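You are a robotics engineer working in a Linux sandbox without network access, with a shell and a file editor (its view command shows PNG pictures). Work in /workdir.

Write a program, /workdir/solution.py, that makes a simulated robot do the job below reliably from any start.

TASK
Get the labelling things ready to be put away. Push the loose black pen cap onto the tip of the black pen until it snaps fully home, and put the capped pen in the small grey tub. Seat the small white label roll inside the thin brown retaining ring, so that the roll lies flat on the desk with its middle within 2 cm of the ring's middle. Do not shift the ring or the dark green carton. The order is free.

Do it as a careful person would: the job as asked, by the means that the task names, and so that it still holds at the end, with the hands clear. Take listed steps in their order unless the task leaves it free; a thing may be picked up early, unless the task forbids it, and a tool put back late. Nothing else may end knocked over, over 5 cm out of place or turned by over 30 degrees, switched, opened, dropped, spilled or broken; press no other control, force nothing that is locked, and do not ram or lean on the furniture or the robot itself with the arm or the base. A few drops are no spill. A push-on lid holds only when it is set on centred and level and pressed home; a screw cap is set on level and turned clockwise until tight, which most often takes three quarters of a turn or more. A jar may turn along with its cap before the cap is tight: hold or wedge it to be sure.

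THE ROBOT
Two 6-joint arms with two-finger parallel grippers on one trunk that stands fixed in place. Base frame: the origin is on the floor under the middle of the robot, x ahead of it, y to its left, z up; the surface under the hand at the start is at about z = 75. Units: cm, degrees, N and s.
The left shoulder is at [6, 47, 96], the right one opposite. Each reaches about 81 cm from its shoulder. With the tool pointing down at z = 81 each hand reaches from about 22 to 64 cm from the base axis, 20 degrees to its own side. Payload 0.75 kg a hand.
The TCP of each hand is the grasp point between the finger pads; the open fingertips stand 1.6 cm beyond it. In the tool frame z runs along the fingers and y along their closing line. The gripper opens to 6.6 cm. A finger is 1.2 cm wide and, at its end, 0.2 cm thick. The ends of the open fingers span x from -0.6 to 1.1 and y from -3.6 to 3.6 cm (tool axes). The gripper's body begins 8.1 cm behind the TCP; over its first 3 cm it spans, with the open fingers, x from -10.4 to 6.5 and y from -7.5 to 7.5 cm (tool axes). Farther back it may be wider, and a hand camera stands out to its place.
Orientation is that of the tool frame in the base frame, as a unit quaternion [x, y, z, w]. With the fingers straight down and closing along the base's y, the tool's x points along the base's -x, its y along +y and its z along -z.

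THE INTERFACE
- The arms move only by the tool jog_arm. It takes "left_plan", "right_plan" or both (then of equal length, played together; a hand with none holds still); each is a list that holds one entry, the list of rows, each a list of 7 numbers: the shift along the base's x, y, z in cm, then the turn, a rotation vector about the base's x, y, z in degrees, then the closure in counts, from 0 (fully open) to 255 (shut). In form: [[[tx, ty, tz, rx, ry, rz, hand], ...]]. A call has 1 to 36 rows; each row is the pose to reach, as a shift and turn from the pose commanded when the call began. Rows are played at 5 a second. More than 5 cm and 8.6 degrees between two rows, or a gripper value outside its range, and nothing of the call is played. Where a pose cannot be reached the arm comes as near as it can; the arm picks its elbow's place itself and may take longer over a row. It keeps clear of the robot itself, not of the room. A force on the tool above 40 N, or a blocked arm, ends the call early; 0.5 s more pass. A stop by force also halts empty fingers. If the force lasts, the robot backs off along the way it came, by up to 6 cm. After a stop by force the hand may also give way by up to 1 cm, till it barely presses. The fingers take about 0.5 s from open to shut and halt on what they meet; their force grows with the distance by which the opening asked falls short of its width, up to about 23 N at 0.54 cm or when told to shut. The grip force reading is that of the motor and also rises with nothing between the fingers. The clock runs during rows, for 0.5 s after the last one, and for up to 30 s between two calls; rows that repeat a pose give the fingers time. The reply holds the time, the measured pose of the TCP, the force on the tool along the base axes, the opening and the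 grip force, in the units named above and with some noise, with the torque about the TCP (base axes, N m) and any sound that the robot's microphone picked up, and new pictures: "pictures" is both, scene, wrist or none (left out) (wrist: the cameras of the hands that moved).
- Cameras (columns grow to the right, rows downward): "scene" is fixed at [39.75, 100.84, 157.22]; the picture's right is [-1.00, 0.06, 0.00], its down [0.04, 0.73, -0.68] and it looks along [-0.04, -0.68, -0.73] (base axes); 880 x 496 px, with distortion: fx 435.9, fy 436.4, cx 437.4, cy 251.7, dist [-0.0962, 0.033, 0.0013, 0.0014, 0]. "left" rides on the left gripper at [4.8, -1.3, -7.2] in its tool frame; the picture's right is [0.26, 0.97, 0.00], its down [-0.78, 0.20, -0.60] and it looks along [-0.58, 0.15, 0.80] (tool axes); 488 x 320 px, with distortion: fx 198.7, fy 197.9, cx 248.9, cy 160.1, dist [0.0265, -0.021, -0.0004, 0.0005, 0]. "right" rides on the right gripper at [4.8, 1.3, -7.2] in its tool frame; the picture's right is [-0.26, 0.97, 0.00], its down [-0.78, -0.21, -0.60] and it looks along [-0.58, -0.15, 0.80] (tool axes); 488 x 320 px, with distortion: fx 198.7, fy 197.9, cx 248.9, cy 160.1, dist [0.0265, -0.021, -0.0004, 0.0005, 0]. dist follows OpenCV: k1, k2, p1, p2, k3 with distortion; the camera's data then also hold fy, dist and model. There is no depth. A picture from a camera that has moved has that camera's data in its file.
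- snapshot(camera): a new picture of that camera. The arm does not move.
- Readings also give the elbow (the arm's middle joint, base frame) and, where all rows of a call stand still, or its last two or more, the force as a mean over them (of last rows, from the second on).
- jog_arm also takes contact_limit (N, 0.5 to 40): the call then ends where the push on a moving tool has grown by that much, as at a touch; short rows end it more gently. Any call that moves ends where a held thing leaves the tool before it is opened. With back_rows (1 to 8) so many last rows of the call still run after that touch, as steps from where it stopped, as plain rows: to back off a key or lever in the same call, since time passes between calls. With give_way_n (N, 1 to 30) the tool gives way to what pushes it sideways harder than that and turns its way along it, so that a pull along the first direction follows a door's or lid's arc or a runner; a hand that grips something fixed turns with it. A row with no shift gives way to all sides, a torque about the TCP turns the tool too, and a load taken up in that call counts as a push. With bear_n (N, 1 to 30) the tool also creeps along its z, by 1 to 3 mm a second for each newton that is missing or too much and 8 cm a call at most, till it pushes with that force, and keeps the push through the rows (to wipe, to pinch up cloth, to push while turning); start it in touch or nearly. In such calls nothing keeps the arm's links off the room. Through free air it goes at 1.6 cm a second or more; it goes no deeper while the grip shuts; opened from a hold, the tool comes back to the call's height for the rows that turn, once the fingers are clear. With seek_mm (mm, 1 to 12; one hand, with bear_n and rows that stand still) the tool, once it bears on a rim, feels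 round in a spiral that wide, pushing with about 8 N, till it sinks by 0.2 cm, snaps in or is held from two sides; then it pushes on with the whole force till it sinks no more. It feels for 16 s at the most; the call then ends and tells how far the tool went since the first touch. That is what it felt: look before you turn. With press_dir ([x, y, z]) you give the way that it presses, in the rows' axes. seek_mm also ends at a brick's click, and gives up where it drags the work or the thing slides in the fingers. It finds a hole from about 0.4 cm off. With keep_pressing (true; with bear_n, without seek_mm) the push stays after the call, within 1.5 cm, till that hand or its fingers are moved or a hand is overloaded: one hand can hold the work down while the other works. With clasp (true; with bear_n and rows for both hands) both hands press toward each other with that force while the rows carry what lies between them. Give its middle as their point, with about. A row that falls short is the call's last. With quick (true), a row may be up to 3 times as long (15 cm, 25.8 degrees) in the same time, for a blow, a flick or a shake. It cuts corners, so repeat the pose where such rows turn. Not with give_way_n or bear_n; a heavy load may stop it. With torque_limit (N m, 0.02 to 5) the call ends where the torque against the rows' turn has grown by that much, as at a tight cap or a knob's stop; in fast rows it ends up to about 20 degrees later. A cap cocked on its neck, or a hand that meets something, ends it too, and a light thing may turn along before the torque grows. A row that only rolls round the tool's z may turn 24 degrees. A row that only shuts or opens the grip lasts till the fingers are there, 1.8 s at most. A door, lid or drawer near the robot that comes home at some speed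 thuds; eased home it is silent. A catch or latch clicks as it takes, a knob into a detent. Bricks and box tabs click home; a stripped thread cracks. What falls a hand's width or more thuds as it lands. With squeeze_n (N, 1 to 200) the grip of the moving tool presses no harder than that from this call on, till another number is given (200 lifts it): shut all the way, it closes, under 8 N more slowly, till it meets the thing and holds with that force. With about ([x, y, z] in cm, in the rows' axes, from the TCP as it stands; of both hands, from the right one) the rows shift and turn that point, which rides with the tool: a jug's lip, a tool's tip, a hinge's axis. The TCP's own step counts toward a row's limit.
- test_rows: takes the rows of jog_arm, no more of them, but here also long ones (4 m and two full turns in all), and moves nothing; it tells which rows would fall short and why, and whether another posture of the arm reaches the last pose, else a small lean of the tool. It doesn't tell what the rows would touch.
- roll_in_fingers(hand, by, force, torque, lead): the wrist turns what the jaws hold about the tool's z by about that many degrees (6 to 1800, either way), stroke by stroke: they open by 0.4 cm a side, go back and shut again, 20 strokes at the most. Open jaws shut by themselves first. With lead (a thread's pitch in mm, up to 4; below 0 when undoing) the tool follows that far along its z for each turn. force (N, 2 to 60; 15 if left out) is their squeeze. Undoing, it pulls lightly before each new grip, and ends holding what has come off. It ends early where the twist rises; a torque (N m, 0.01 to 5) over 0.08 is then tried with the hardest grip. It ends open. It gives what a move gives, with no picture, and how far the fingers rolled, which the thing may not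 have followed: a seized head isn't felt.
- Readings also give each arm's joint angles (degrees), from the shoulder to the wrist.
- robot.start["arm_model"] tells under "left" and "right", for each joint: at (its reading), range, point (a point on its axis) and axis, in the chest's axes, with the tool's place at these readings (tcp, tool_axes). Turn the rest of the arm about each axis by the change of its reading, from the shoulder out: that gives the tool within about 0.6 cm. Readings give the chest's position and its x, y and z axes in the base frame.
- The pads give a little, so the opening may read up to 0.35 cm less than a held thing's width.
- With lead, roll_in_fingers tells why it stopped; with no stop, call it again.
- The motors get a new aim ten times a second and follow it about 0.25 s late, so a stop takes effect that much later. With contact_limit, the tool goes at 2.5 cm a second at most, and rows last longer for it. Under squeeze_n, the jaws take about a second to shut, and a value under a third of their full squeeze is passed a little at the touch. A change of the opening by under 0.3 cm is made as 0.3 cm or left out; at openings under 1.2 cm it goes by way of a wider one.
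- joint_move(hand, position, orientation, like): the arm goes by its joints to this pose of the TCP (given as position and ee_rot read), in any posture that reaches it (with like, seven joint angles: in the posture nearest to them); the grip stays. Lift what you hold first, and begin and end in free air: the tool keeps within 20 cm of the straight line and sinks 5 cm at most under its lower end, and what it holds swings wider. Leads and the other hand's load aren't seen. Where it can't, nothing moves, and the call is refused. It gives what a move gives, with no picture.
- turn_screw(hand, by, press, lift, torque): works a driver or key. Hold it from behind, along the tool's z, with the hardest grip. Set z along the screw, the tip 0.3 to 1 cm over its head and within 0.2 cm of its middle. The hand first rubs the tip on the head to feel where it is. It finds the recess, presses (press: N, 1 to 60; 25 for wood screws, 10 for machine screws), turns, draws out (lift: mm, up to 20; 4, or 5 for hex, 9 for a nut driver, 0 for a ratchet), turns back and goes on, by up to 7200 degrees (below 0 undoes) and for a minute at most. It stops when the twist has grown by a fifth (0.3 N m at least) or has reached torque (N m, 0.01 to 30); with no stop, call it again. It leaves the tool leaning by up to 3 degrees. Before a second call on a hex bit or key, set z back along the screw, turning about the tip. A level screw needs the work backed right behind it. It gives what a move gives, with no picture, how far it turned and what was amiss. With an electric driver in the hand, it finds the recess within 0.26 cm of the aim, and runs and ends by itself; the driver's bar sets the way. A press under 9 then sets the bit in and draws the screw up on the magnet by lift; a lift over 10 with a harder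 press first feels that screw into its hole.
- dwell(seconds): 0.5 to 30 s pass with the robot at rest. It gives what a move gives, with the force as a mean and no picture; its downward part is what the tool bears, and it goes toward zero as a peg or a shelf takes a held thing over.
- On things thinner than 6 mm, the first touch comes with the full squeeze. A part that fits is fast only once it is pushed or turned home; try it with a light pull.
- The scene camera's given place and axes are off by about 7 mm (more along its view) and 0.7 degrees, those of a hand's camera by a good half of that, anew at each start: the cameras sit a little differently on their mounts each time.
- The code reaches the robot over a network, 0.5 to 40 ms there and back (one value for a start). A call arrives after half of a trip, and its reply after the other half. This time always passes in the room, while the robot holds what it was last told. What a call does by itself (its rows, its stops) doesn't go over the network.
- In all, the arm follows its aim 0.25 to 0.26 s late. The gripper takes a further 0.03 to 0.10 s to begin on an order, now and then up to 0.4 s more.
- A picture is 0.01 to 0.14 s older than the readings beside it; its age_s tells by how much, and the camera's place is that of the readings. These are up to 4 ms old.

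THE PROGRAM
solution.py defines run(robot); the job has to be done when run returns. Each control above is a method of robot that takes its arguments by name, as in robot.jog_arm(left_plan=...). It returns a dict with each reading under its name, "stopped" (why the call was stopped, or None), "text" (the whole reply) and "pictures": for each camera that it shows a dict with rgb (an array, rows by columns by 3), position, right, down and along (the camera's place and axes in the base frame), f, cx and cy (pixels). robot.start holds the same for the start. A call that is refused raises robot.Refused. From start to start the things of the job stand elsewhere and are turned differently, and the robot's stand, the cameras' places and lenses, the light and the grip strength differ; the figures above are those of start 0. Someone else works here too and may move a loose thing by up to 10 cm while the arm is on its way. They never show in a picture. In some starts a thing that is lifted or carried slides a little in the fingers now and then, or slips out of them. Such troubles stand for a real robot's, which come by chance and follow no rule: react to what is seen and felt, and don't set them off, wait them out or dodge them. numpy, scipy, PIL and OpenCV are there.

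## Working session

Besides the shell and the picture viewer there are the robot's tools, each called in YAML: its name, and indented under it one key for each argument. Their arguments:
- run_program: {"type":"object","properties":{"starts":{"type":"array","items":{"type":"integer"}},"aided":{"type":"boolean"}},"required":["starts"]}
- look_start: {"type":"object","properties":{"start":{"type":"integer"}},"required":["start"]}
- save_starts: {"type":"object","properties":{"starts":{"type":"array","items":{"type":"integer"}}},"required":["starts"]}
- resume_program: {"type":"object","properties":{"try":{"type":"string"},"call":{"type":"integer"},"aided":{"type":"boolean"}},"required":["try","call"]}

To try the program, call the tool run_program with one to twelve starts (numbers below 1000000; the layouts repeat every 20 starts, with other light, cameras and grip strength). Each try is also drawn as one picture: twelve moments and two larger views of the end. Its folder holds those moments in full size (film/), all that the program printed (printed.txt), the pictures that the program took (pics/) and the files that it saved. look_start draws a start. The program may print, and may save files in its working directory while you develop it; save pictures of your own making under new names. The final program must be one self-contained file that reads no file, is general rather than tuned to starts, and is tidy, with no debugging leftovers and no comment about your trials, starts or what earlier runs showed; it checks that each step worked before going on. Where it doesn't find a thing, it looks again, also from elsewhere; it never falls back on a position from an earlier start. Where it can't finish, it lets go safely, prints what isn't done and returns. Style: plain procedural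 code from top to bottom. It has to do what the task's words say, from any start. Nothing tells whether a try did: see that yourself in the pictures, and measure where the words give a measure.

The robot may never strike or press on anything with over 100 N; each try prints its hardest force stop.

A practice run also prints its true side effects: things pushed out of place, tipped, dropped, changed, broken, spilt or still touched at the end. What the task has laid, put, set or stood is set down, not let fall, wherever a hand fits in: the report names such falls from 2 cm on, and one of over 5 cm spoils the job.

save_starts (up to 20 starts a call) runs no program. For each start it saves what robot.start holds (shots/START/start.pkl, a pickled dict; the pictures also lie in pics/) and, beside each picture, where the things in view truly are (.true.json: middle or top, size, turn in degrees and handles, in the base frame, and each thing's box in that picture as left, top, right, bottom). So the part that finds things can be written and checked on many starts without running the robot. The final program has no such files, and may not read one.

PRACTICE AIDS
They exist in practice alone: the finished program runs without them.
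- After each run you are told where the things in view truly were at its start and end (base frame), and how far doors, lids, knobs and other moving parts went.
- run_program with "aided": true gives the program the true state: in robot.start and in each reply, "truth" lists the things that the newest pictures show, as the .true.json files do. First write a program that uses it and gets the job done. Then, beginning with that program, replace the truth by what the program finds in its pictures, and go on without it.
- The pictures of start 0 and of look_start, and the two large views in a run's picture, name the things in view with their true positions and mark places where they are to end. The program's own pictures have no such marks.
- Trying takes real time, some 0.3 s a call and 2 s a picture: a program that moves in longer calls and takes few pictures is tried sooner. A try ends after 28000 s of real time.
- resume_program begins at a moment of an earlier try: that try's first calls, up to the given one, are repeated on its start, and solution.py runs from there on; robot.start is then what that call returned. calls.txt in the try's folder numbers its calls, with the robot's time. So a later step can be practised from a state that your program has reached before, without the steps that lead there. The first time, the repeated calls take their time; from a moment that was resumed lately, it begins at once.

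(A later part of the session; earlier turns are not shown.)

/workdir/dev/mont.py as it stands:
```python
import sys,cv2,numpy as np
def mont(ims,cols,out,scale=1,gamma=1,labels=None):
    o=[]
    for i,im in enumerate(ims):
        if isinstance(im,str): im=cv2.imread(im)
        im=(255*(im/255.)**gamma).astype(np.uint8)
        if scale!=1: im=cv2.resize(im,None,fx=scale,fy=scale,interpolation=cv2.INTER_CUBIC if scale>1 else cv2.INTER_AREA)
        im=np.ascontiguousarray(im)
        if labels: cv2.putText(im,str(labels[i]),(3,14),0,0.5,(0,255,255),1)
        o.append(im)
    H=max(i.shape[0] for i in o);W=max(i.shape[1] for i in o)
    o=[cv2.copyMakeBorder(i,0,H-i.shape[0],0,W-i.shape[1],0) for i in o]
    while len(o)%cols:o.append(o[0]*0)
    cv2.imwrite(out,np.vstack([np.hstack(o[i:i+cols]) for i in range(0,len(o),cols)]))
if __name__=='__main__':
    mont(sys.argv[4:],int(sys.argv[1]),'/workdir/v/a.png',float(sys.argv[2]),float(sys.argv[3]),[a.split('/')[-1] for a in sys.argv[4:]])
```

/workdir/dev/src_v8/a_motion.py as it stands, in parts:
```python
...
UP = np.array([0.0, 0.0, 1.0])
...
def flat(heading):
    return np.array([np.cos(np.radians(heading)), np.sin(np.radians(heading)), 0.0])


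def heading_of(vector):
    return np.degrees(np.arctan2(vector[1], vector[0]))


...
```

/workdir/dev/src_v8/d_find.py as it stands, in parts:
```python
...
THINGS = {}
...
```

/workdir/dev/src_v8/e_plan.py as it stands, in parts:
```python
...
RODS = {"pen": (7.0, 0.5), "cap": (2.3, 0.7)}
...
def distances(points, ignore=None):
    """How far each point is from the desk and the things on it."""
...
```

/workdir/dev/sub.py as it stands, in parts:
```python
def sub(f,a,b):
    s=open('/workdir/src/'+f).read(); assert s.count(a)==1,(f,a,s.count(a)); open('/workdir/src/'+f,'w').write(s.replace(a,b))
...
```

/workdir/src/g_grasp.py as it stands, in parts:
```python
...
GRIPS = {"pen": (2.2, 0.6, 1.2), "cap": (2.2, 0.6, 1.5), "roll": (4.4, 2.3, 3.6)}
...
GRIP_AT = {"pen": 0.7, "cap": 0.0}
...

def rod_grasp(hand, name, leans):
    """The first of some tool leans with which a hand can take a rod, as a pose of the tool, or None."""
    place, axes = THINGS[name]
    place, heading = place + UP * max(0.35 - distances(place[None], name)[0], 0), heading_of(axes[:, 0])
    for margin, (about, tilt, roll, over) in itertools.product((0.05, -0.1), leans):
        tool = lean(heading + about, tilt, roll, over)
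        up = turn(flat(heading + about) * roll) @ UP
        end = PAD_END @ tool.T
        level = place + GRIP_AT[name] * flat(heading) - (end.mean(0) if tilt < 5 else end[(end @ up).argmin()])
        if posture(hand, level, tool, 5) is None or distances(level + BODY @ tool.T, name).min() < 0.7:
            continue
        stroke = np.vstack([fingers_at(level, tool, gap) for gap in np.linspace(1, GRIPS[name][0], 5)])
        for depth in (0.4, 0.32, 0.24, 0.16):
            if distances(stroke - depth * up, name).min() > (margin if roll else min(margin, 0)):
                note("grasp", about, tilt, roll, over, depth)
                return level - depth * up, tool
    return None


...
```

```bash
cd /workdir; cat src/d_find.py src/e_plan.py src/f_look.py
```

```text
# ------------------------------------------------------------------- finding

DESK = 75.0
CELL = 0.2
GRID = np.stack(np.meshgrid(np.arange(24.0, 72.0, CELL), np.arange(-54.0, 54.0, CELL), indexing="ij"), -1)
# For each thing: its edges, its origin's height over what it lies on, the headings to try,
# and the least match and edge strength that count as found, from afar and from close by.
SHAPES = {"carton": (carton_edges, CARTON[2], range(0, 180, 3), (0.25, 0.55), (0.15, 0.55)),
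          "tub": (tub_edges, TUB[2], range(0, 180, 4), (0.3, 0.5), (0.18, 0.5)),
          "roll": (roll_edges, ROLL_HEIGHT, [0], (0.35, 0.55), (0.21, 0.55)),
          "ring": (ring_edges, 0.1, [0], (0.2, 0.4), (0.12, 0.4)),
          "pen": (pen_edges, 0.5, range(0, 360, 3), (0.17, 0.56), (0.1, 0.56)),
          "cap": (cap_edges, 0.5, range(0, 360, 8), (0.22, 0.62), (0.15, 0.48))}
# Strips (from x, to x, at y) in pairs: the pen is lighter at the first, the cap blacker.
# The last two pairs still show when the fingers stand round the thing.
CONTRASTS = {"pen": [((-5.1, -4.0, 0), (-6.2, -5.7, 0)), ((-5.1, -4.0, 0), (2.0, 3.2, 0)),
                     ((0.3, 1.2, 0), (2.0, 3.2, 0)), ((0.3, 1.2, 0), (3.5, 4.8, 0))],
             "cap": [((-0.5, 1.4, 0), (-0.5, 1.5, 1.2)), ((-1.4, 0.0, 0), (-0.5, 1.5, -0.9)),
                     ((0.6, 1.4, 0), (2.4, 3.0, 0)), ((-1.4, 0.0, 0), (-3.0, -2.4, 0))]}
THINGS = {}
LOST = set()


def edge_map(views, height, name):
    """The edges that views agree on in a level plane, as vectors at twice their angle."""
    grid = np.dstack([GRID, np.full(GRID.shape[:2], height)])
    total, weights = np.zeros(GRID.shape, np.float32), np.full(GRID.shape[:2], 0.3, np.float32)
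    for view in views:
        pixels = project(view, grid).astype(np.float32)
        sight = view["eye"] - grid
        distance = np.linalg.norm(sight, axis=2)
        weight = cv2.erode(cv2.remap(view["free"], pixels, None, cv2.INTER_NEAREST), np.ones((5, 5), np.uint8))
        weight = weight * np.clip(30 * sight[..., 2] / distance ** 2, 0, 1) ** 2
        image = np.dstack([view["black"] * 2] * 3) if name == "cap" else np.sqrt(view["soft"] + 30)
        fine = cv2.remap(image, cv2.resize(pixels, None, fx=2, fy=2), None, cv2.INTER_LINEAR)
        image = cv2.resize(fine, None, fx=0.5, fy=0.5, interpolation=cv2.INTER_AREA)
        by_x, by_y = cv2.Sobel(image, -1, 0, 1), cv2.Sobel(image, -1, 1, 0)
        doubled = np.dstack([(by_x ** 2 - by_y ** 2).sum(2), 2 * (by_x * by_y).sum(2)])
        total += doubled * (weight / ((by_x ** 2 + by_y ** 2).sum(2) + 4.0))[..., None]
        weights += weight
    return cv2.GaussianBlur(total / weights[..., None], (0, 0), 1.0)


def contrasts(views, name, places, headings, hidden):
    """How well each pair of strips fits a thing at each of some places, from 0 to 1, or a value if it is hidden."""
    if name not in CONTRASTS:
        return np.ones((len(places), 1))
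    pairs, angles = np.array(CONTRASTS[name]), np.radians(headings)[:, None, None, None]
    x, y = np.linspace(pairs[..., 0], pairs[..., 1], 4, axis=-1), pairs[..., 2:]
    points = places[:, None, None, None] + np.stack([x * np.cos(angles) - y * np.sin(angles),
                                                     x * np.sin(angles) + y * np.cos(angles), 0 * x * angles], -1)
    total, weights = hidden * 1e-3, 1e-3
    for view in views:
        pixels = project(view, points)
        sight = view["eye"] - places
        shown = (sample(view["free"], pixels) > 0).all((2, 3))
        weight = shown * (30 * sight[:, 2:] / (sight ** 2).sum(1)[:, None]) ** 2
        image = view["black"] * 1.4 if name == "cap" else np.log(view["soft"].mean(2) + 12) * 2.4
        values = sample(image, pixels).mean(3)
        grey = sample(view["grey"], pixels).mean(3).min(2) if name == "pen" else 1
        total, weights = total + weight * grey * np.clip(values[..., 0] - values[..., 1], -1, 1.5), weights + weight
    return np.clip(total / weights, 0, 1)


def candidates(views, name, height, allowed):
    """The few places and headings where a thing best matches the views at a height."""
    if not views or not allowed.any():
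        return []
    edges, _, headings = SHAPES[name][:3]
    field, scores = edge_map(views, height, name), []
    points, tangents = edges(UP * 1000)
    half = int(np.linalg.norm(points, axis=1).max() / CELL) + 2
    for heading in headings:
        cells = np.round(points @ turn(UP * heading).T / CELL).astype(int) + half
        angles = 2 * np.radians(heading_of(tangents.T) + heading + 90)
        kernel = np.zeros((2 * half + 1, 2 * half + 1, 2), np.float32)
        np.add.at(kernel, (cells[:, 0], cells[:, 1]), np.c_[np.cos(angles), np.sin(angles)] / len(points))
        scores.append(sum(cv2.filter2D(field[..., i], -1, kernel[..., i]) for i in (0, 1)) * allowed)
    scores = np.array(scores)
    which, row, column = np.unravel_index(np.argpartition(-scores.ravel(), 8000)[:8000], scores.shape)
    places, headings = np.c_[GRID[row, column], np.full(len(row), height)], np.array(headings)[which]
    scores = scores[which, row, column] * contrasts(views, name, places, headings, 0).min(1)
    found = []
    while len(found) < 3 and scores.max() > 0.08:
        best = scores.argmax()
        found.append((places[best], headings[best], scores[best]))
        alike = np.cos(np.radians(headings - headings[best])) > 0.5
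        scores[alike & (np.linalg.norm(places - places[best], axis=1) < 1.5)] = 0
    return found


def rests(name):
    """The levels that a thing may lie on, each with the cells of the grid where it may."""
    free = (GRID[..., 0] > 28) & (GRID[..., 0] < 68)
    if name == "carton":
        return [(DESK, free)]
    place, axes = THINGS["carton"]
    on_carton = (np.abs((GRID - place[:2]) @ axes[:2, :2]) < CARTON[:2] / 2).all(2)
    if name == "cap" and "pen" in THINGS:
        pen, pen_axes = THINGS["pen"]
        free &= (np.abs((GRID - pen[:2]) @ pen_axes[:2, :2]) > [6.0, 0.9]).any(2)
    levels = [(place[2] - CARTON[2], free & ~on_carton)]
    if name in CONTRASTS:
        levels.append((place[2], free & on_carton))
    if name == "pen" and "tub" in THINGS:
        rim, rim_axes = THINGS["tub"]
        levels.append((rim[2], (np.abs((GRID - rim[:2]) @ rim_axes[:2, :2]) < TUB[:2] / 2).all(2)))
    return levels


def find(views, name, within=None, close=False):
    """Find a thing in some views, within some way of where it last was, and note its pose. Tells whether it did."""
    edges, height, _, from_afar, from_close = SHAPES[name]
    least_score, least_support = from_close if close else from_afar
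    height_spread = 0.12 if name in CONTRASTS else 0.3
    near = np.linalg.norm(GRID - THINGS[name][0][:2], axis=2) < within if within else True
    fits = []
    for level, allowed in rests(name):
        for place, heading, score in candidates(views, name, level + height, allowed & near):
            for roll in CLIP_ROLLS if name == "cap" else (0,):
                if score > least_score:
                    fit = fit_edges(views, edges, place, turn(UP * heading) @ turn(AXIS * roll),
                                    [0.25, 0.25, height_spread, 0.5, 0.5, 3])
                    fits.append((fit[2] * score ** 0.3, fit))
    fits = [(worth, fit) for worth, fit in fits if fit[2] > least_support]
    if fits:
        THINGS[name] = max(fits, key=lambda item: item[0])[1][:2]
        LOST.discard(name)
    return bool(fits)


def shows(view, name):
    """Whether a view shows a thing where it is noted, unless that place is hidden from it."""
    place, axes = THINGS[name]
    _, _, support, count = fit_edges([view], SHAPES[name][0], place, axes, [0.1, 0.1, 0.1, 0.5, 0.5, 1], False)
    colours = contrasts([view], name, place[None], [heading_of(axes[:, 0])], 1)[0, -2:].min()
    return count < 20 or (support > 0.8 * SHAPES[name][4][1] and colours > 0.3)


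# ------------------------------------------------------------------ planning

def box_points(low, high):
    grid = np.array(list(itertools.product(*(np.linspace(a, b, 2 + int((b - a) / 1.2)) for a, b in zip(low, high)))))
    return grid[((grid == low) | (grid == high)).any(1)]


BODY = np.vstack([box_points([-10.4, -7.5, -12.0], [6.5, 7.5, -8.1]), box_points([-4, -4, -24], [4, 4, -12]),
                  box_points([3, -3, -8], [7.5, 3, -6])])
PAD_END = np.array([[-0.4, 0.0, 1.6], [0.85, 0.0, 1.6]])
FINGER = np.vstack([np.linspace(a, b, 2 + int(np.linalg.norm(b - a) / 0.5))
                    for a, b in itertools.combinations(np.vstack([FINGER_HULL, PAD_END]), 2)])
# Half the length and the radius of the room that each rod takes where it lies.
RODS = {"pen": (7.0, 0.5), "cap": (2.3, 0.7)}
# The left hand's pose out of the other's way: place, heading, tilt, roll, and the camera's side.
PARKING = ((42, 30, 97), -90, 45, 0, True)
# Points of what a hand carries.
BULK = {"pen": np.outer(np.linspace(-TIP, CAPPED_END, 15), AXIS), "cap": np.outer([-2.3, 0, 2.3], AXIS),
        "roll": np.vstack([circle(ROLL_RADIUS, 24)[0] - UP * depth for depth in (0, ROLL_HEIGHT)])}


def beyond(excess):
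    """The distance from a solid, given how far a point lies past each of its bounds."""
    return np.linalg.norm(np.maximum(excess, 0), axis=1) + np.minimum(excess.max(1), 0)


def distances(points, ignore=None):
    """How far each point is from the desk and the things on it."""
    result = points[:, 2] - desk_level()
    for name in set(THINGS) - {"ring", ignore}:
        local = (points - THINGS[name][0]) @ THINGS[name][1]
        if name == "carton":
            excess = np.c_[np.abs(local[:, :2]) - CARTON[:2] / 2, local[:, 2]]
        elif name == "tub":
            excess = np.c_[np.abs(beyond(np.abs(local[:, :2]) - TUB[:2] / 2) + 0.3) - 0.3, local[:, 2]]
        elif name == "roll":
            excess = np.c_[np.linalg.norm(local[:, :2], axis=1) - ROLL_RADIUS, local[:, 2]]
        else:
            excess = np.c_[np.abs(local[:, 0]), np.linalg.norm(local[:, 1:], axis=1)] - RODS[name]
        result = np.minimum(result, beyond(excess))
    return result


def desk_level():
    return THINGS["carton"][0][2] - CARTON[2] if "carton" in THINGS else DESK


def fingers_at(place, axes, gap):
    return np.vstack([finger_points(place, axes, gap, FINGER, side) for side in (-1, 1)])


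def hand_at(place, axes, gap):
    return np.vstack([place + BODY @ axes.T, fingers_at(place, axes, gap)])


def holds(hand, name):
    return bool(ARMS[hand]["held"]) and ARMS[hand]["held"][0] == name


def held_pose(hand, place=None, axes=None):
    """Where the thing in a hand is, or will be with the tool at a pose."""
    if place is None:
        place, axes = pose(hand)
    _, seat, seat_axes = ARMS[hand]["held"]
    return place + axes @ seat, axes @ seat_axes


def hold(hand, name, place, axes):
    """Note that a hand holds a thing which is now at a pose."""
    tcp, tool = pose(hand)
    ARMS[hand]["held"] = name, (place - tcp) @ tool, tool.T @ axes
    THINGS.pop(name, None)


def let_go(hand):
    """Note that a hand no longer holds its thing, and give the thing's name."""
    name = ARMS[hand]["held"][0]
    THINGS[name] = held_pose(hand)
    ARMS[hand]["held"] = None
    return name


def miss(name, place):
    """Note that a thing must be sought, beginning under a place."""
    THINGS[name] = np.r_[place[:2], DESK], np.eye(3)
    LOST.add(name)


def lose(hand):
    """Note that a hand's thing has fallen, and give the thing's name."""
    name = let_go(hand)
    miss(name, THINGS[name][0])
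    return name


def tool_for(hand, place, axes):
    """The tool's pose that brings the thing in a hand to a pose."""
    _, seat, seat_axes = ARMS[hand]["held"]
    tool = axes @ seat_axes.T
    return place - tool @ seat, tool


def clearance(hand, place, axes):
    """How far a hand at a pose, with what it holds, is from everything on the desk."""
    points = [hand_at(place, axes, ARMS[hand]["gap"])]
    if ARMS[hand]["held"]:
        seat, seat_axes = held_pose(hand, place, axes)
        points.append(seat + BULK[ARMS[hand]["held"][0]] @ seat_axes.T)
    return distances(np.vstack(points)).min()


def handiest(hand, poses, gap, ignore=None):
    """Of some poses, each with a cost, the best that a hand can take with room to spare, or None."""
    best, least = None, np.inf
    for place, axes, cost in poses:
        joints = posture(hand, place, axes) if cost < least else None
        if joints is not None:
            room = distances(hand_at(place, axes, gap), ignore).min()
            cost += (max(1.5 - room, 0) * 4 + max(35 - joints[4], 0) / 15 + max(abs(joints[5]) - 140, 0) / 15
                     + np.abs(joints[[3, 5]]).sum() / 400)
            if room > 0.4 and cost < least:
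                best, least = (place, axes), cost
    return best


def raised(hand, place, axes, height=0.0):
    """A pose lifted to a height, and drawn towards the shoulder as far as the reach demands."""
    place = np.r_[place[:2], max(place[2], height)]
    inward = unit((ARMS[hand]["points"][1] - place + WRIST_LENGTH * axes[:, 2]) * [1, 1, 0])
    for _ in range(30):
        place = place + inward * 0.5 * (stretch(hand, place, axes) > EASY_REACH)
    return place, axes


def cleared(hand, place, axes):
    """A pose lifted as far as it takes to be clear of the things."""
    for height in range(16):
        stop = raised(hand, place + UP * height, axes)
        if clearance(hand, *stop) > 0.7:
            break
    return stop


def way_is_clear(hand, start, end, room):
    first, last = solve(hand, *start, ARMS[hand]["read"] + ARMS[hand]["offset"]), posture(hand, *end, 2)
    return last is not None and all(clearance(hand, *chain(hand, joints)[:2]) > room
                                    for joints in np.linspace(first, last, 16))


def travel(robot, hand, place, axes):
    """Go to a pose by a way that leads over the things on the desk."""
    near = np.linalg.norm(place - pose(hand)[0]) < 9 and np.linalg.norm(turn_of(axes @ pose(hand)[1].T)) < 10
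    for height in np.arange(DESK, DESK + 36, 3.0):
        start, end = raised(hand, *pose(hand), height), raised(hand, place, axes, height)
        if way_is_clear(hand, start, end, 0.6 if near else 2.0):
            break
    else:
        raise Trouble(f"the {hand} hand has no way to {np.round(place)}")
    if np.linalg.norm(start[0] - pose(hand)[0]) > 0.3:
        glide(robot, {hand: start}, 10)
    swing(robot, {hand: end})
    if np.linalg.norm(end[0] - place) > 0.3:
        glide(robot, {hand: (place, axes)}, 10)


def mirrored(hand, place, heading, tilt, roll, over):
    """A pose given for the left hand, for either hand."""
    side = SIDE[hand]
    return np.array(place) * [1.0, side, 1.0], lean(heading * side, tilt, roll * side, over)


def other(hand):
    return HANDS[hand == "left"]


def park(robot, hand):
    """Take a hand out of the other's way; a laden one waits low."""
    place, axes = mirrored(hand, *PARKING)
    place = place - UP * (6 if ARMS[hand]["held"] else 0)
    if np.linalg.norm(place - pose(hand)[0]) > 2:
        travel(robot, hand, place, axes)


# ------------------------------------------------------------------- looking

SURVEY = [((36, 28, 108), 0, 0, 0, False), ((46, 33, 102), -45, 5, 10, False), ((32, 20, 101), -5, 25, 25, False),
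          ((42, 16, 103), 35, 8, -10, False), ((43, 31, 103), -90, 40, 0, True), ((46, 24, 98), -90, 55, 55, True),
          ((46, 16, 99), -90, 45, 0, True), ((49, 15, 101), 0, 40, -15, True)]
# From the middle both hands see the same things, which ties their calibrations together.
MIDDLE = ((45, 1, 102), -20, 45, 0, True)
# In the tool frame: the hand camera's rough place, and its line of sight through the part that the fingers leave free.
CAMERA_SEAT = np.array([4.8, 0.0, -7.2])
SIGHT = np.array([-0.34, 0.0, 0.94])
# The hands look from over the desk's front part alone, since tall things may stand at its back.
WORK_ROOM = np.array([[30.0, -42.0, DESK], [57.0, 38.0, DESK + 12]])


def tour(robot, shift):
    """Views of the whole desk with both hands."""
    views = []
    for place, *how in SURVEY:
        swing(robot, {hand: raised(hand, *mirrored(hand, np.add(place, shift), *how)) for hand in HANDS})
        views += [look(robot, hand) for hand in HANDS]
    for hand in reversed(HANDS):
        swing(robot, {hand: mirrored(hand, *MIDDLE), other(hand): mirrored(other(hand), *PARKING)})
        views.append(look(robot, hand))
    return views


def survey(robot):
    """Calibrate the arms and their cameras, and find the things; look from elsewhere while any is missing."""
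    views = []
    for shift in (0, 0, 0), (-3, 3, -2), (2, 5, 2):
        fresh = tour(robot, shift)
        views += fresh
        for hand in HANDS:
            ARMS[hand]["fingers"] = mount_from_fingers([view for view in views if view["hand"] == hand])
        spots = calibrate(views)
        note(spots)
        if all(sum(n > 15 for n, view in zip(spots, views) if view["hand"] == hand) > 4 for hand in HANDS):
            if find(fresh, "carton") and all([find(fresh, name) for name in SHAPES if name != "carton"]):
                break
    for name in THINGS: note(name, THINGS[name][0], heading_of(THINGS[name][1][:, 0]))
    if "carton" not in THINGS:
        raise Trouble("the desk cannot be made out")
    for name in set(SHAPES) - set(THINGS):
        miss(name, THINGS["carton"][0])


def look_round(robot, hand):
    """A view in which a roll that the hand carries is left out."""
    view = look(robot, hand)
    if holds(hand, "roll"):
        place, axes, support, _ = fit_edges([view], roll_edges, *held_pose(hand), [0.2, 0.2, 0.2, 2, 2, 0])
        note("roll in hand", place - held_pose(hand)[0], turn_of(axes @ held_pose(hand)[1].T), support)
        if support > 0.5:
            hold(hand, "roll", place, axes)
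        hide_roll(view, *held_pose(hand))
    return view


def hide_roll(view, place, axes):
    blot(view, view["free"], place + BULK["roll"] @ axes.T, 3)


def outlooks(hand, name, tcp, tool):
    """Two poses above a given one, a little apart, from which the hand's camera sees most of a thing."""
    arm, edges, (place, axes) = ARMS[hand], SHAPES[name][0], THINGS[name]
    ranked, across = [], unit(tool[:, 1] * [1, 1, 0])
    for offset in itertools.product((-9, -6, -3, 3, 6, 9), (-7, -3.5, 0, 3.5, 7), (0, 5)):
        shift = np.array(offset) @ [across, np.cross(UP, across), UP]
        stop = cleared(hand, tcp + UP * 3.5 - tool[:, 2] * 1.5 + shift, tool)
        joints = posture(hand, *stop, 4)
        if joints is not None:
            view = place_camera(dict(arm["view"], read=joints - arm["offset"], gap=arm["gap"]))
            if holds(hand, "roll"):
                hide_roll(view, *held_pose(hand, *stop))
            share = len(contour(view, edges, place, axes)[0]) / len(edges((view["eye"] - place) @ axes)[0])
            ranked.append((0.02 * np.linalg.norm(offset) - share, stop))
    stops = [stop for _, stop in sorted(ranked, key=lambda item: item[0])]
    return stops[:1] + [stop for stop in stops if np.linalg.norm(stop[0] - stops[0][0]) > 4.5][:1]


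def pose_over(hand, place):
    """The handiest pose from which a hand's camera looks down on a place, or None."""
    heading, poses = heading_of(place - ARMS[hand]["points"][1]), []
    for about, tilt, over in itertools.product((0, -30, 30, -60, 60), (0, 15, 30, 45), (False, True)):
        tool = lean(heading + about, tilt, 0, over)
        sight = tool @ SIGHT
        wanted = place + sight * (desk_level() + 28 - place[2]) / sight[2] - tool @ CAMERA_SEAT
        stop = raised(hand, wanted, tool)
        poses.append((*stop, np.linalg.norm(stop[0] - wanted) / 4 + 4 * (1 + sight[2])))
    return handiest(hand, poses, FULL_GAP)


def views_over(robot, hand, spot, offsets):
    """Views down on places round a spot; the offsets count away from the hand's shoulder and across that way."""
    away = turn(UP * heading_of(spot - ARMS[hand]["points"][1]))
    views = []
    for offset in offsets:
        stop = pose_over(hand, np.clip(spot + away @ np.r_[offset, 0], *WORK_ROOM))
        if stop is not None:
            travel(robot, hand, *stop)
            views.append(look_round(robot, hand))
    return views


def search(robot, hand, name):
    """Look for a thing that is not where it was: near that place, then farther off, then with the other hand."""
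    spot, views = THINGS[name][0], []
    near, far = [(-5, -5), (-5, 5), (5, 0)], [(-12, -12), (10, -12), (10, 12), (-12, 12)]
    for looker, offsets, within in (hand, near, 13), (hand, far, 24), (other(hand), near + far, 50):
        park(robot, other(looker))
        views += views_over(robot, looker, spot, offsets)
        if find(views, name, within):
            break
    park(robot, other(hand))
    if name in LOST:
        raise Trouble(f"the {name} cannot be found")
    note("search", name, THINGS[name][0], heading_of(THINGS[name][1][:, 0]))


def refit_carton(views):
    place, axes, support, count = fit_edges(views, carton_edges, *THINGS["carton"], [0.4, 0.4, 0.4, 0.5, 0.5, 1])
    if support > 0.5 and count > 60:
        THINGS["carton"] = place, axes
```

```bash
cd /workdir; cat src/h_join.py src/i_jobs.py
```

```text
# ------------------------------------------------------------------- joining

JOIN_AT = np.array([44.0, 3.0, 94.0])
# The hands roll apart about the rods' line, so that their cameras see it from two sides.
JOIN_ROLLS = {"left": (-52, -44, -36), "right": (-28, -22, -16, -10)}
# For each rod: the edges and the play that the camera of its own hand measures, then those for the other hand.
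GAUGES = {"pen": (nose_edges, [0.3, 0.03, 0.02, 0, 0.1, 1.0], front_edges, [0.3, 0.3, 0.3, 0, 2, 2]),
          "cap": (held_cap_edges, [0.3, 0.12, 0.12, 12, 0.1, 1.0], mouth_edges, [0.3, 0.3, 0.3, 0, 0.1, 0.1])}


def join_pose(hand, gap):
    """The tool's pose that holds a rod level and points it at the other rod across a gap."""
    name, seat, seat_axes = ARMS[hand]["held"]
    end = seat + seat_axes[:, 0] * (TIP if name == "pen" else MOUTH)
    tilt = np.degrees(np.arctan2(seat_axes[2, 0], seat_axes[0, 0]))
    for roll in JOIN_ROLLS[hand]:
        tool = lean(-90 * SIDE[hand], tilt, roll, True)
        places = [JOIN_AT + [0, SIDE[hand] * apart / 2, 0] - tool @ end for apart in (gap, -2, 10)]
        if all(posture(hand, place, tool) is not None for place in places):
            return places[0], tool
    raise Trouble(f"the {name} cannot be held up for joining")


def seats(hand):
    """Poses that a rod may have come to since it was taken.

    A cap may ride up between the fingers, and a narrow gap tells that its clip has rolled under.
    """
    (tcp, tool), (name, seat, axes), roll = pose(hand), ARMS[hand]["taken"], ARMS[hand]["roll"]
    if name == "cap" and ARMS[hand]["gap"] < 1.0 and roll < 0:
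        roll = np.clip(roll, -125, -48)
    return [(tcp + tool @ (seat + axes @ [slide, 0, rise]), tool @ axes @ turn(AXIS * roll))
            for slide in (0, -0.8, 0.8) for rise in ((0, 0.6) if name == "cap" else (0,))]


def gauge(views, hand):
    """Measure a rod in its hand with both cameras. Tells whether both saw it.

    Each view gives a plane that holds the rod's axis, so errors of the cameras' places shift both rods alike.
    """
    name, (place, axes) = ARMS[hand]["held"][0], held_pose(hand)
    own_edges, own_spread, edges, spread = GAUGES[name]
    fits = {hand: best_fit(views[hand], own_edges, seats(hand), own_spread)}
    rolled = axes @ turn(AXIS * turn_of(axes.T @ fits[hand][1]))
    across = unit(np.cross(axes[:, 0], place - views[other(hand)]["eye"]))
    shifted = [(place + axes[:, 0] * x + across * y, rolled) for x in (0, -0.8, 0.8) for y in (0, -0.5, 0.5, -1, 1)]
    fits[other(hand)] = best_fit(views[other(hand)], edges, shifted, spread)
    end = SHOULDER if name == "pen" else MOUTH
    sights = {by: fit[0] + end * fit[1][:, 0] - views[by]["eye"] for by, fit in fits.items()}
    normals = {by: unit(np.cross(sights[by], fit[1][:, 0])) for by, fit in fits.items()}
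    axis = unit(np.cross(*normals.values()))
    axis *= np.sign(axis @ axes[:, 0])
    reach = (views["left"]["eye"] - views["right"]["eye"]) @ normals["left"] / (sights["right"] @ normals["left"])
    place = views["right"]["eye"] + reach * sights["right"] - end * axis
    note("gauge", name, *[x for fit in fits.values() for x in fit[2:]], "moved", (place - held_pose(hand)[0]) @ axes, np.degrees(axis @ axes)[1:])
    if fits[hand][2] < 0.35 or fits[other(hand)][2] < 0.53:
        return False
    hold(hand, name, place, turn(np.degrees(np.cross(axes[:, 0], axis))) @ axes)
    return True


def gauge_rods(robot, hands):
    views = {hand: look(robot, hand) for hand in HANDS}
    return all([gauge(views, hand) for hand in hands])


def misfit():
    """How far along the pen the cap's mouth is, and the shift that puts the pen's axis through its middle."""
    (pen, pen_axes), (cap, cap_axes) = held_pose("left"), held_pose("right")
    mouth = cap + MOUTH * cap_axes[:, 0] - pen
    return mouth @ pen_axes[:, 0], mouth - pen_axes[:, 0] * (mouth @ pen_axes[:, 0])


def pen_at(depth):
    """The left tool's pose that has the pen on the cap's axis, with the mouth at a place along the pen."""
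    pen_axes, (cap, cap_axes) = held_pose("left")[1], held_pose("right")
    axes = turn(np.degrees(np.cross(pen_axes[:, 0], -cap_axes[:, 0]))) @ pen_axes
    return tool_for("left", cap + (depth + MOUTH) * cap_axes[:, 0], axes)


def line_up(robot):
    """Bring the pen's point close before the middle of the cap's mouth. Tells whether both were seen.

    The first look is from above and beside the cap's axis, where the left camera has the mouth well in its picture.
    """
    relax(robot, "right")
    place, axes = pen_at(TIP + 1.0)
    settle(robot, {"left": (place + held_pose("left")[1][:, 2] - 1.2 * axes[:, 1], axes)}, 0.25, 4)
    if not gauge_rods(robot, HANDS):
        return False
    settle(robot, {"left": pen_at(TIP + 0.6)}, 0.1, 3)
    gauge_rods(robot, HANDS)
    settle(robot, {"left": pen_at(TIP + 0.4)}, 0.1, 3)
    return True


def thread(robot):
    """Steer the pen's nose into the cap in small steps; where it catches on the rim, feel round for the way.

    Tells whether it went in.
    """
    axes, aimed, stalls = held_pose("left")[1], misfit()[0], 0
    while stalls < 14 and misfit()[0] > SHOULDER + 0.32:
        depth, aside = misfit()
        note("thread", depth, aside, aimed, stalls)
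        step = 0.15
        if depth - aimed > 0.42:
            stalls, step = stalls + 1, 0.0
            aside = aside + axes @ turn(AXIS * 60 * stalls) @ UP * min(0.1 * stalls, 0.4)
        nudge(robot, {"left": axes[:, 0] * step + aside * 0.7})
        aimed -= step
    depth, aside = misfit()
    return depth < SHOULDER + 0.8 and np.linalg.norm(aside) < 0.5


def snapped():
    """Whether the cap was heard to snap on, and not to pop off since."""
    sounds = " ".join(HEARD)
    return sounds.rfind("snap") > sounds.rfind("pop")


def press(robot):
    """Push pen and cap together with a growing force till they snap, or slide in the fingers."""
    axis, first = held_pose("left")[1][:, 0], misfit()[0]
    starts = {hand: pose(hand)[0] for hand in HANDS}
    for force in np.arange(1.5, 12.1, 1.5):
        if snapped() or misfit()[0] < SHOULDER - 0.6:
            break
        ahead = axis * ((first - misfit()[0]) / 2 + 0.08)
        shifts = {hand: 0.6 * (starts[hand] + SIDE[hand] * ahead - pose(hand)[0]) for hand in HANDS}
        nudge(robot, shifts, axis * force)
        note("press", force, *misfit())
    nudge(robot, {hand: np.zeros(3) for hand in HANDS})


def draw_back(robot, gap):
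    """Draw the pen straight back till there is a gap between its point and the cap."""
    for hand in HANDS:
        relax(robot, hand)
    place, axes = pose("left")
    way = np.clip(TIP + gap - misfit()[0], 0, gap + 3)
    glide(robot, {"left": (place - way * held_pose("left")[1][:, 0], axes)}, 2)
    note("back", *misfit())


def join(robot):
    """Push the cap in the right hand onto the pen in the left. Tells whether it snapped home.

    No camera sees how the cap is pitched between the fingers, so each round takes another guess at that.
    """
    for hand in sorted(HANDS, key=lambda hand: SIDE[hand] * pose(hand)[0][1]):
        travel(robot, hand, *join_pose(hand, 10))
    settle(robot, {hand: join_pose(hand, 3) for hand in HANDS}, 0.25)
    gauge_rods(robot, ["left"])
    settle(robot, {hand: join_pose(hand, 2) for hand in HANDS}, 0.25)
    for change in (1, 4, -8):
        place, axes = held_pose("right")
        hold("right", "cap", place, axes @ turn([0, -change, 0]))
        with contextlib.suppress(Stopped):
            if line_up(robot) and thread(robot):
                press(robot)
        if snapped():
            return True
        note(look(robot, "right") and "failed round")
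        draw_back(robot, 1)
    return False


def leave_cap(robot):
    """Take the right hand off the cap, which the pen now carries."""
    for hand in HANDS:
        relax(robot, hand)
    ARMS["right"]["held"] = None
    set_gap(robot, "right", GRIPS["cap"][0])
    place, axes = pose("right")
    glide(robot, {"right": (place - axes[:, 2] * 3, axes)}, 4)
    glide(robot, {"right": (place - axes[:, 2] * 3 - [0, 6, 0], axes)})


# ---------------------------------------------------------------------- jobs

# The capped pen is longer than the tub's floor, so it leans from corner to corner.
PEN_SLOPE = 24.0
TUB_CORNER = np.array([5.5, 4.05, -5.25])
# How far the roll's middle may be from the ring's before the roll touches the ring.
ROLL_PLAY = 0.55


def empty_hands(robot):
    """Free the hands from each other, and lay down what they hold."""
    if holds("left", "pen") and holds("right", "cap"):
        if snapped():
            leave_cap(robot)
        else:
            draw_back(robot, 5)
    for hand in HANDS:
        if ARMS[hand]["held"]:
            set_down(robot, hand)


def cap_pen(robot):
    if snapped():
        return
    if holds("left", "pen") and holds("right", "cap"):
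        empty_hands(robot)
    for name in ("pen", "cap", "pen"):
        if not holds(OWNER[name], name):
            fetch(robot, name, join_grasp)
    if not (holds("left", "pen") and holds("right", "cap")):
        raise Trouble("the pen or the cap lies where it cannot be gripped")
    if not join(robot):
        raise Trouble("the cap does not snap on")


def pen_in_tub(hand, name):
    """The tool's pose that holds the pen in the tub with its cap in a corner."""
    place, axes = THINGS[name]
    poses = []
    for x, y, roll in itertools.product((-1, 1), (-1, 1), (0, -15, 15, -30, 30)):
        corner = axes @ (TUB_CORNER * [x, y, 1])
        pen_axes = turn(UP * heading_of(corner)) @ turn([0, PEN_SLOPE, 0]) @ turn(AXIS * roll)
        poses.append((*tool_for(hand, place + corner - pen_axes[:, 0] * CAPPED_END, pen_axes), abs(roll) / 15))
    return handiest(hand, poses, GRIPS["pen"][0])


def pen_is_in_tub(views):
    """Whether some views show the capped pen between two corners of the tub."""
    place, axes = THINGS["tub"]
    for x, y in itertools.product((-1, 1), (-1, 1)):
        corner = axes @ (TUB_CORNER * [x, y, 1])
        pen_axes = turn(UP * heading_of(corner)) @ turn([0, PEN_SLOPE - 7, 0])
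        pen, pen_axes, support, count = fit_edges(views, capped_edges, place + corner - pen_axes[:, 0] * CAPPED_END,
                                                  pen_axes, [0.4, 0.3, 0.4, 0, 3, 3])
        note("in tub", pen, support, count)
        if support > 0.45 and count > 80:
            THINGS["pen"] = pen, pen_axes
            LOST.discard("pen")
            return True
    return False


def stow_pen(robot):
    cap_pen(robot)
    if ARMS["right"]["held"]:
        leave_cap(robot)
    park(robot, "right")
    if not ARMS["left"]["held"]:
        set_gap(robot, "left", FULL_GAP)
        if pen_is_in_tub(views_over(robot, "left", THINGS["tub"][0], [(0, -4), (0, 4)])):
            return
        if not fetch(robot, "pen", any_grasp):
            raise Trouble("the pen lies where it cannot be gripped")
    goal = approach(robot, "left", "tub", pen_in_tub)
    if goal is None:
        set_down(robot, "left")
        raise Trouble("the tub cannot be reached with this grip")
    place, axes = goal
    ahead = held_pose("left", place, axes)[1][:, 0]
    short = place - 1.5 * ahead
    glide(robot, {"left": (short + UP * 6, axes)})
    settle(robot, {"left": (short, axes)}, 0.2, 5)
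    settle(robot, {"left": (place + 0.5 * ahead * [1, 1, 0], axes)}, 0.15, 2)
    note("tub", pose("left")[0] - place)
    release(robot, "left", 8)
    LOST.add("pen")
    if not pen_is_in_tub([look(robot, "left")]):
        raise Trouble("the pen is not seen in the tub")


def roll_in_ring(hand, name):
    """The tool's pose that has the roll flat on the desk in the ring's middle."""
    place = np.r_[THINGS[name][0][:2], desk_level() + ROLL_HEIGHT]
    heading = heading_of(held_pose(hand)[1][:, 0])
    poses = [(*tool_for(hand, place, turn(UP * (heading + about))), abs(about) / 90) for about in range(-180, 180, 15)]
    return handiest(hand, poses, GRIPS["roll"][0])


def roll_is_in_ring(views):
    """Whether some views show the roll flat, and clear of the ring all round."""
    roll, axes, support, _ = fit_edges(views, roll_edges, *THINGS["roll"], [0.4, 0.4, 0.2, 2, 2, 0])
    for view in views:
        hide_roll(view, roll, axes)
    ring, _, ring_support, _ = fit_edges(views, ring_edges, *THINGS["ring"], [0.3, 0.3, 0.1, 0, 0, 0])
    note("seated", roll, axes[2, :2], support, ring, ring_support)
    THINGS["roll"] = roll, np.eye(3)
    return (support > 0.5 and ring_support > 0.3 and axes[2, 2] > np.cos(np.radians(4))
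            and np.linalg.norm((roll - ring)[:2]) < ROLL_PLAY)


def seat_roll(robot):
    hand = next((hand for hand in HANDS if ARMS[hand]["held"]), None)
    hand = hand or next((hand for hand in reversed(HANDS) if take(robot, hand, "roll", roll_grasp)), None)
    if hand is None:
        raise Trouble("the roll is out of reach")
    goal = approach(robot, hand, "ring", roll_in_ring)
    if goal is None:
        set_down(robot, hand)
        raise Trouble("the ring is out of reach")
    lower(robot, hand, *goal, 0.7)
    release(robot, hand)
    if not roll_is_in_ring(views_over(robot, hand, THINGS["ring"][0], [(0, -6), (0, 6)])):
        raise Trouble("the roll is not flat inside the ring")


def clear_hands(robot):
    for hand in HANDS:
        park(robot, hand)


def attempt(robot, step):
    """Try a step, and again from wherever a trouble has left things. Tells whether it was done."""
    for _ in range(5):
        try:
            step(robot)
            return True
        except (Trouble, robot.Refused) as trouble:
            note("TROUBLE", step.__name__, trouble)
            print(f"{step.__name__}: {trouble}")
    return False


def run(robot):
    set_up(robot)
    capped = stowed = seated = False
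    if attempt(robot, survey):
        capped = attempt(robot, cap_pen)
        stowed = capped and attempt(robot, stow_pen)
        seated = attempt(robot, empty_hands) and attempt(robot, seat_roll)
        attempt(robot, empty_hands)
        attempt(robot, clear_hands)
    for done, job in (capped, "cap the pen"), (stowed, "put the pen in the tub"), (seated, "seat the roll in the ring"):
        print(("done: " if done else "NOT DONE: ") + job)
```

```bash
cd /workdir/dev; cat an86.py; cat an85.py; cat t11.py; cat build.py; python3 an85.py 038; python3 an86.py 038
```

```text
from ld import *
import os
for d in sorted(sum([glob.glob('/workdir/runs/%s*'%a) for a in sys.argv[1:]],[])):
    if not os.path.exists(d+'/log.pkl'): continue
    L=pickle.load(open(d+'/log.pkl','rb')); r=R0(); r.start=L[0][2]; set_up(r)
    for h in HANDS: ARMS[h]['offset'],ARMS[h]['mount']=L[-1][3]['cal'][h]
    car=None; s=''
    for i,(n,kw,o,ex) in enumerate(L):
        if n!='jog_arm': continue
        take_readings(o); hand=[k for k in kw if k.endswith('_plan')][0][:-5]
        st=ex['stack']
        c=[np.array(x['centre'][:2]+[x['yaw']]) for x in o.get('truth') or [] if x['name']==NAMES['carton']]
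        if 'cap_pen' in st and 'take' in st and ('lower' in st or (s and 'set_gap' in st)):
            T=ex['state'][1]; p,a=pose(hand)
            low=fingers_at(p,a,ARMS[hand]['gap'])[:,2].min()-T['carton'][0][2]
            tag='C' if 'set_gap' in st else 's' if 'settle' in st else 'r' if 'relax' in st else 'n' if 'nudge' in st else 'g'
            if tag!='s' and low<1: s+=' %s%.2f'%(tag,low)
            elif tag=='s': s='  s%.2f'%low
            if tag=='C': print(os.path.basename(d).replace('start',''),hand[0],s,'' if not c or car is None or np.abs(c[0]-car).max()<0.05 else 'SHIFT %s'%(c[0]-car)); s=''
        if c: car=c[0]
from ld import *
import os
for d in sorted(sum([glob.glob('/workdir/runs/%s_*'%a) for a in sys.argv[1:]],[])):
    if not os.path.exists(d+'/log.pkl'): continue
    L=pickle.load(open(d+'/log.pkl','rb'))
    for nm in ('carton','ring'):
        last=None
        for i,l in enumerate(L):
            for x in l[2].get('truth') or []:
                if x['name']==NAMES[nm]:
                    c=(x['centre'],x.get('yaw'))
                    if last and (np.abs(np.subtract(c[0],last[0][0])).max()>0.05 or abs(c[1]-last[0][1])>0.5): print(os.path.basename(d),nm,'calls',last[1],i,last[0],c,'/'.join(l[3]['stack'][1:5]))
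                    last=c,i

def run(robot):
    set_up(robot)
    survey(robot)
    def cap_pen(robot):
        for name in ("pen", "cap"):
            fetch(robot, name, join_grasp)
    attempt(robot, cap_pen)
"""build.py [extra.py] [run call]: dev build into solution.py"""
import sys,glob,pickle,base64
s=''.join(open(f).read() for f in sorted(glob.glob('/workdir/src/*.py')))
a=sys.argv[1:]
if a and a[0].endswith('.py'): s+='\n'+open(a.pop(0)).read()
if a:
    L=pickle.load(open(a[0]+'/log.pkl','rb')); e=L[int(a[1])]; print(e[0],e[3]['stack'])
    s+="\n_STATE=%r\n"%base64.b64encode(pickle.dumps(e[3]['state'])).decode()
s+=open('/workdir/dev/harness.py').read()
open('/workdir/solution.py','w').write(s); compile(s,'s','exec')
038_start410 carton calls 46 47 ([53.0, -5.0, 80.1], -90.0) ([53.0, -5.4, 80.1], -92.0) cap_pen/fetch/take/set_gap
038_32 l   s0.56 g0.18 r0.35 C0.42 
038_32 r   s0.67 g0.38 g0.23 r0.14 C0.14 
038_330 l   s0.61 g0.32 g-0.11 n-0.34 n0.06 r0.07 C0.21 
038_330 r   s0.62 g0.15 r0.11 C0.13 
038_410 l   s0.50 g0.17 g-0.03 r-0.02 C-0.07 SHIFT [ 0.  -0.4 -2. ]
038_410 r   s0.33 g0.19 r0.19 C0.26 
038_412 l   s0.60 g0.33 g0.04 r0.42 C0.50 
038_412 r   s0.58 g0.22 r0.15 C0.15 
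038_50 l   s0.72 g-0.18 n-0.34 n-0.33 n-0.31 n0.05 r0.03 C0.18 
038_50 r   s0.63 g0.28 g0.19 r0.12 C0.13 
038_52 l   s0.42 g0.03 r0.07 C0.13 
038_52 r   s0.76 g0.11 r0.11 C0.11 
```

```bash
cd /workdir/dev; cp src_v8/g_grasp.py ../src/g_grasp.py; diff -r src_v8 ../src; python3 - <<'E'
from sub import *
sub('g_grasp.py','''def rod_grasp(hand, name, leans):
    """The first of some tool leans with which a hand can take a rod, as a pose of the tool, or None."""
    place, axes = THINGS[name]
    place, heading = place + UP * max(0.35 - distances(place[None], name)[0], 0), heading_of(axes[:, 0])
''','''def grip_place(name):
    """Where the fingers are to meet on a rod; near the carton's edge a little inward, lest one of them catch it."""
    place, axes = THINGS[name]
    heading, half = heading_of(axes[:, 0]), GRIPS[name][0] / 2
    place = place + UP * max(0.35 - distances(place[None], name)[0], 0) + GRIP_AT[name] * flat(heading)
    sides = np.outer((-1, 1), flat(heading + 90))
    overhang = distances(place + (half + 0.25) * sides - UP * 0.8, name)
    return place - np.clip(overhang, 0, half - RODS[name][1] - 0.15) @ sides


def rod_grasp(hand, name, leans):
    """The first of some tool leans with which a hand can take a rod, as a pose of the tool, or None."""
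    place, heading = grip_place(name), heading_of(THINGS[name][1][:, 0])
''')
sub('g_grasp.py','''level = place + GRIP_AT[name] * flat(heading) - (end''','''level = place - (end''')
E
cat sub.py; cat layouts.py | head -40; diff src_v8/g_grasp.py ../src/g_grasp.py
```

```text
def sub(f,a,b):
    s=open('/workdir/src/'+f).read(); assert s.count(a)==1,(f,a,s.count(a)); open('/workdir/src/'+f,'w').write(s.replace(a,b))
def subfn(f,name,b):
    import re
    s=open('/workdir/src/'+f).read(); m=re.search(r'^def %s\(.*?(?=\n\n\n|\Z)'%name,s,re.S|re.M); assert m,name
    open('/workdir/src/'+f,'w').write(s[:m.start()]+b.strip('\n')+('\n' if m.end()==len(s) else '')+s[m.end():])
_TUBS={0: [41.5, 23.1], 1: [43.7, 25.6], 2: [45.6, 15.8], 3: [35.9, 25.4], 4: [34.9, 22.5], 5: [40.2, 20.3], 6: [48.3, 18.4], 7: [38.8, 30.8], 8: [45.8, 17.4], 9: [35.9, 14.5], 10: [46.5, 18.0], 11: [46.2, 17.3], 12: [46.6, 8.9], 13: [41.2, 29.4], 14: [36.0, 16.8], 15: [42.0, 9.3], 16: [43.1, 15.9], 17: [45.8, 34.6], 18: [43.2, 36.5], 19: [46.0, 36.9]}

def _layout(robot):
    c=[x for x in robot.start["truth"] if x["name"]=="desk waste tub"][0]["centre"]
    return min(_TUBS,key=lambda s:abs(_TUBS[s][0]-c[0])+abs(_TUBS[s][1]-c[1]))
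14a15,24
> def grip_place(name):
>     """Where the fingers are to meet on a rod; near the carton's edge a little inward, lest one of them catch it."""
>     place, axes = THINGS[name]
>     heading, half = heading_of(axes[:, 0]), GRIPS[name][0] / 2
>     place = place + UP * max(0.35 - distances(place[None], name)[0], 0) + GRIP_AT[name] * flat(heading)
>     sides = np.outer((-1, 1), flat(heading + 90))
>     overhang = distances(place + (half + 0.25) * sides - UP * 0.8, name)
>     return place - np.clip(overhang, 0, half - RODS[name][1] - 0.15) @ sides
> 
> 
17,18c27
<     place, axes = THINGS[name]
<     place, heading = place + UP * max(0.35 - distances(place[None], name)[0], 0), heading_of(axes[:, 0])
---
>     place, heading = grip_place(name), heading_of(THINGS[name][1][:, 0])
23c32
<         level = place + GRIP_AT[name] * flat(heading) - (end.mean(0) if tilt < 5 else end[(end @ up).argmin()])
---
>         level = place - (end.mean(0) if tilt < 5 else end[(end @ up).argmin()])
```

```bash
cd /workdir/dev; cat ld.py; ls ../shots | tr '\n' ' '; grep -l "join_grasp" an*.py; cat harness.py
```

```text
import pickle,sys,glob,numpy as np,cv2
np.set_printoptions(precision=2,suppress=True,linewidth=200)
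def note(*a): print(*[np.round(x,2).tolist() if isinstance(x,(np.ndarray,float,np.floating)) else x for x in a])
for _f in sorted(glob.glob('/workdir/src/*.py')): exec(compile(open(_f).read(),_f,'exec'))
from mont import mont
class R0: pass
def load_run(path,cal=True):
    L=pickle.load(open(path+'/log.pkl','rb')); r=R0(); r.start=L[0][2]; set_up(r)
    if cal:
        for h in HANDS: ARMS[h]['offset'],ARMS[h]['mount']=L[-1][3]['cal'][h]
    V=[]
    for i,(n,kw,o,ex) in enumerate(L):
        if 'left_ee_rot' in o: take_readings(o)
        if n=='snapshot' and kw['camera'] in HANDS:
            v=view_of(o,kw['camera']); v['call']=i; v['stack']=ex['stack']; v['truth']=o.get('truth'); V.append(v)
    return L,V
NAMES={'carton':'sealed cragfil carton','tub':'desk waste tub','roll':'small label roll','ring':'brown rubber band','pen':'gel pen','cap':'pen cap'}
def truth(L,upto=None):
    T={}
    for l in L[:upto]:
        for x in l[2].get('truth') or []: T[x['name']]=x
    out={}
    for k,n in NAMES.items():
        if n in T: out[k]=np.array(T[n]['centre'])+[0,0,{'carton':5.15,'tub':3,'roll':1.8}.get(k,0)],T[n].get('yaw',0),T[n].get('tilt',0)
    return out
0 1 10 11 12 13 14 15 16 17 18 19 2 3 4 5 6 7 8 9 an34.py
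an46.py

# ---- dev harness
import pickle as _pk, time as _tm, traceback as _tb, copy as _cp, sys as _sys
_LOG=[]
def _snap(): return _cp.deepcopy(({h:{k:v for k,v in a.items() if k!="view"} for h,a in ARMS.items()},THINGS))
_NOTES=open('notes.txt','w')
def note(*a):
    print(len(_LOG)-1,*[np.round(x,2).tolist() if isinstance(x,(np.ndarray,float,np.floating)) else x for x in a],file=_NOTES,flush=True)
class _Rec:
    def __init__(s,r): s.r=r; s.start=r.start; s.Refused=r.Refused; _LOG.append(('start',{},r.start,dict(stack=[],state=_snap(),lost=set(LOST))))
    def __getattr__(s,n):
        def f(**kw):
            o=getattr(s.r,n)(**kw)
            fr=_sys._getframe(1); st=[]
            while fr and fr.f_code.co_name!='run': st.append(fr.f_code.co_name); fr=fr.f_back
            _LOG.append((n,kw,o,dict(stack=st[::-1],state=_snap(),lost=set(LOST),cal={h:(ARMS[h]['offset'].copy(),ARMS[h]['mount'].copy()) for h in HANDS})))
            extra=[l for l in o['text'].split('\n') if not l.startswith(('time','left','right','chest','taken','stops so','stopped'))]
            if o['stopped'] or extra: note('REPLY',n,'/'.join(st[::-1]),o['stopped'],extra)
            return o
        return f
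_run=run
def run(robot):
    if '_STATE' in globals():
        import base64
        a,t=_pk.loads(base64.b64decode(_STATE)); ARMS.update(a); THINGS.update(t)
    try: _run(_Rec(robot))
    except Exception: note(_tb.format_exc()); raise
    finally: _pk.dump(_LOG,open('log.pkl','wb')); note('cpu',_tm.process_time())
```

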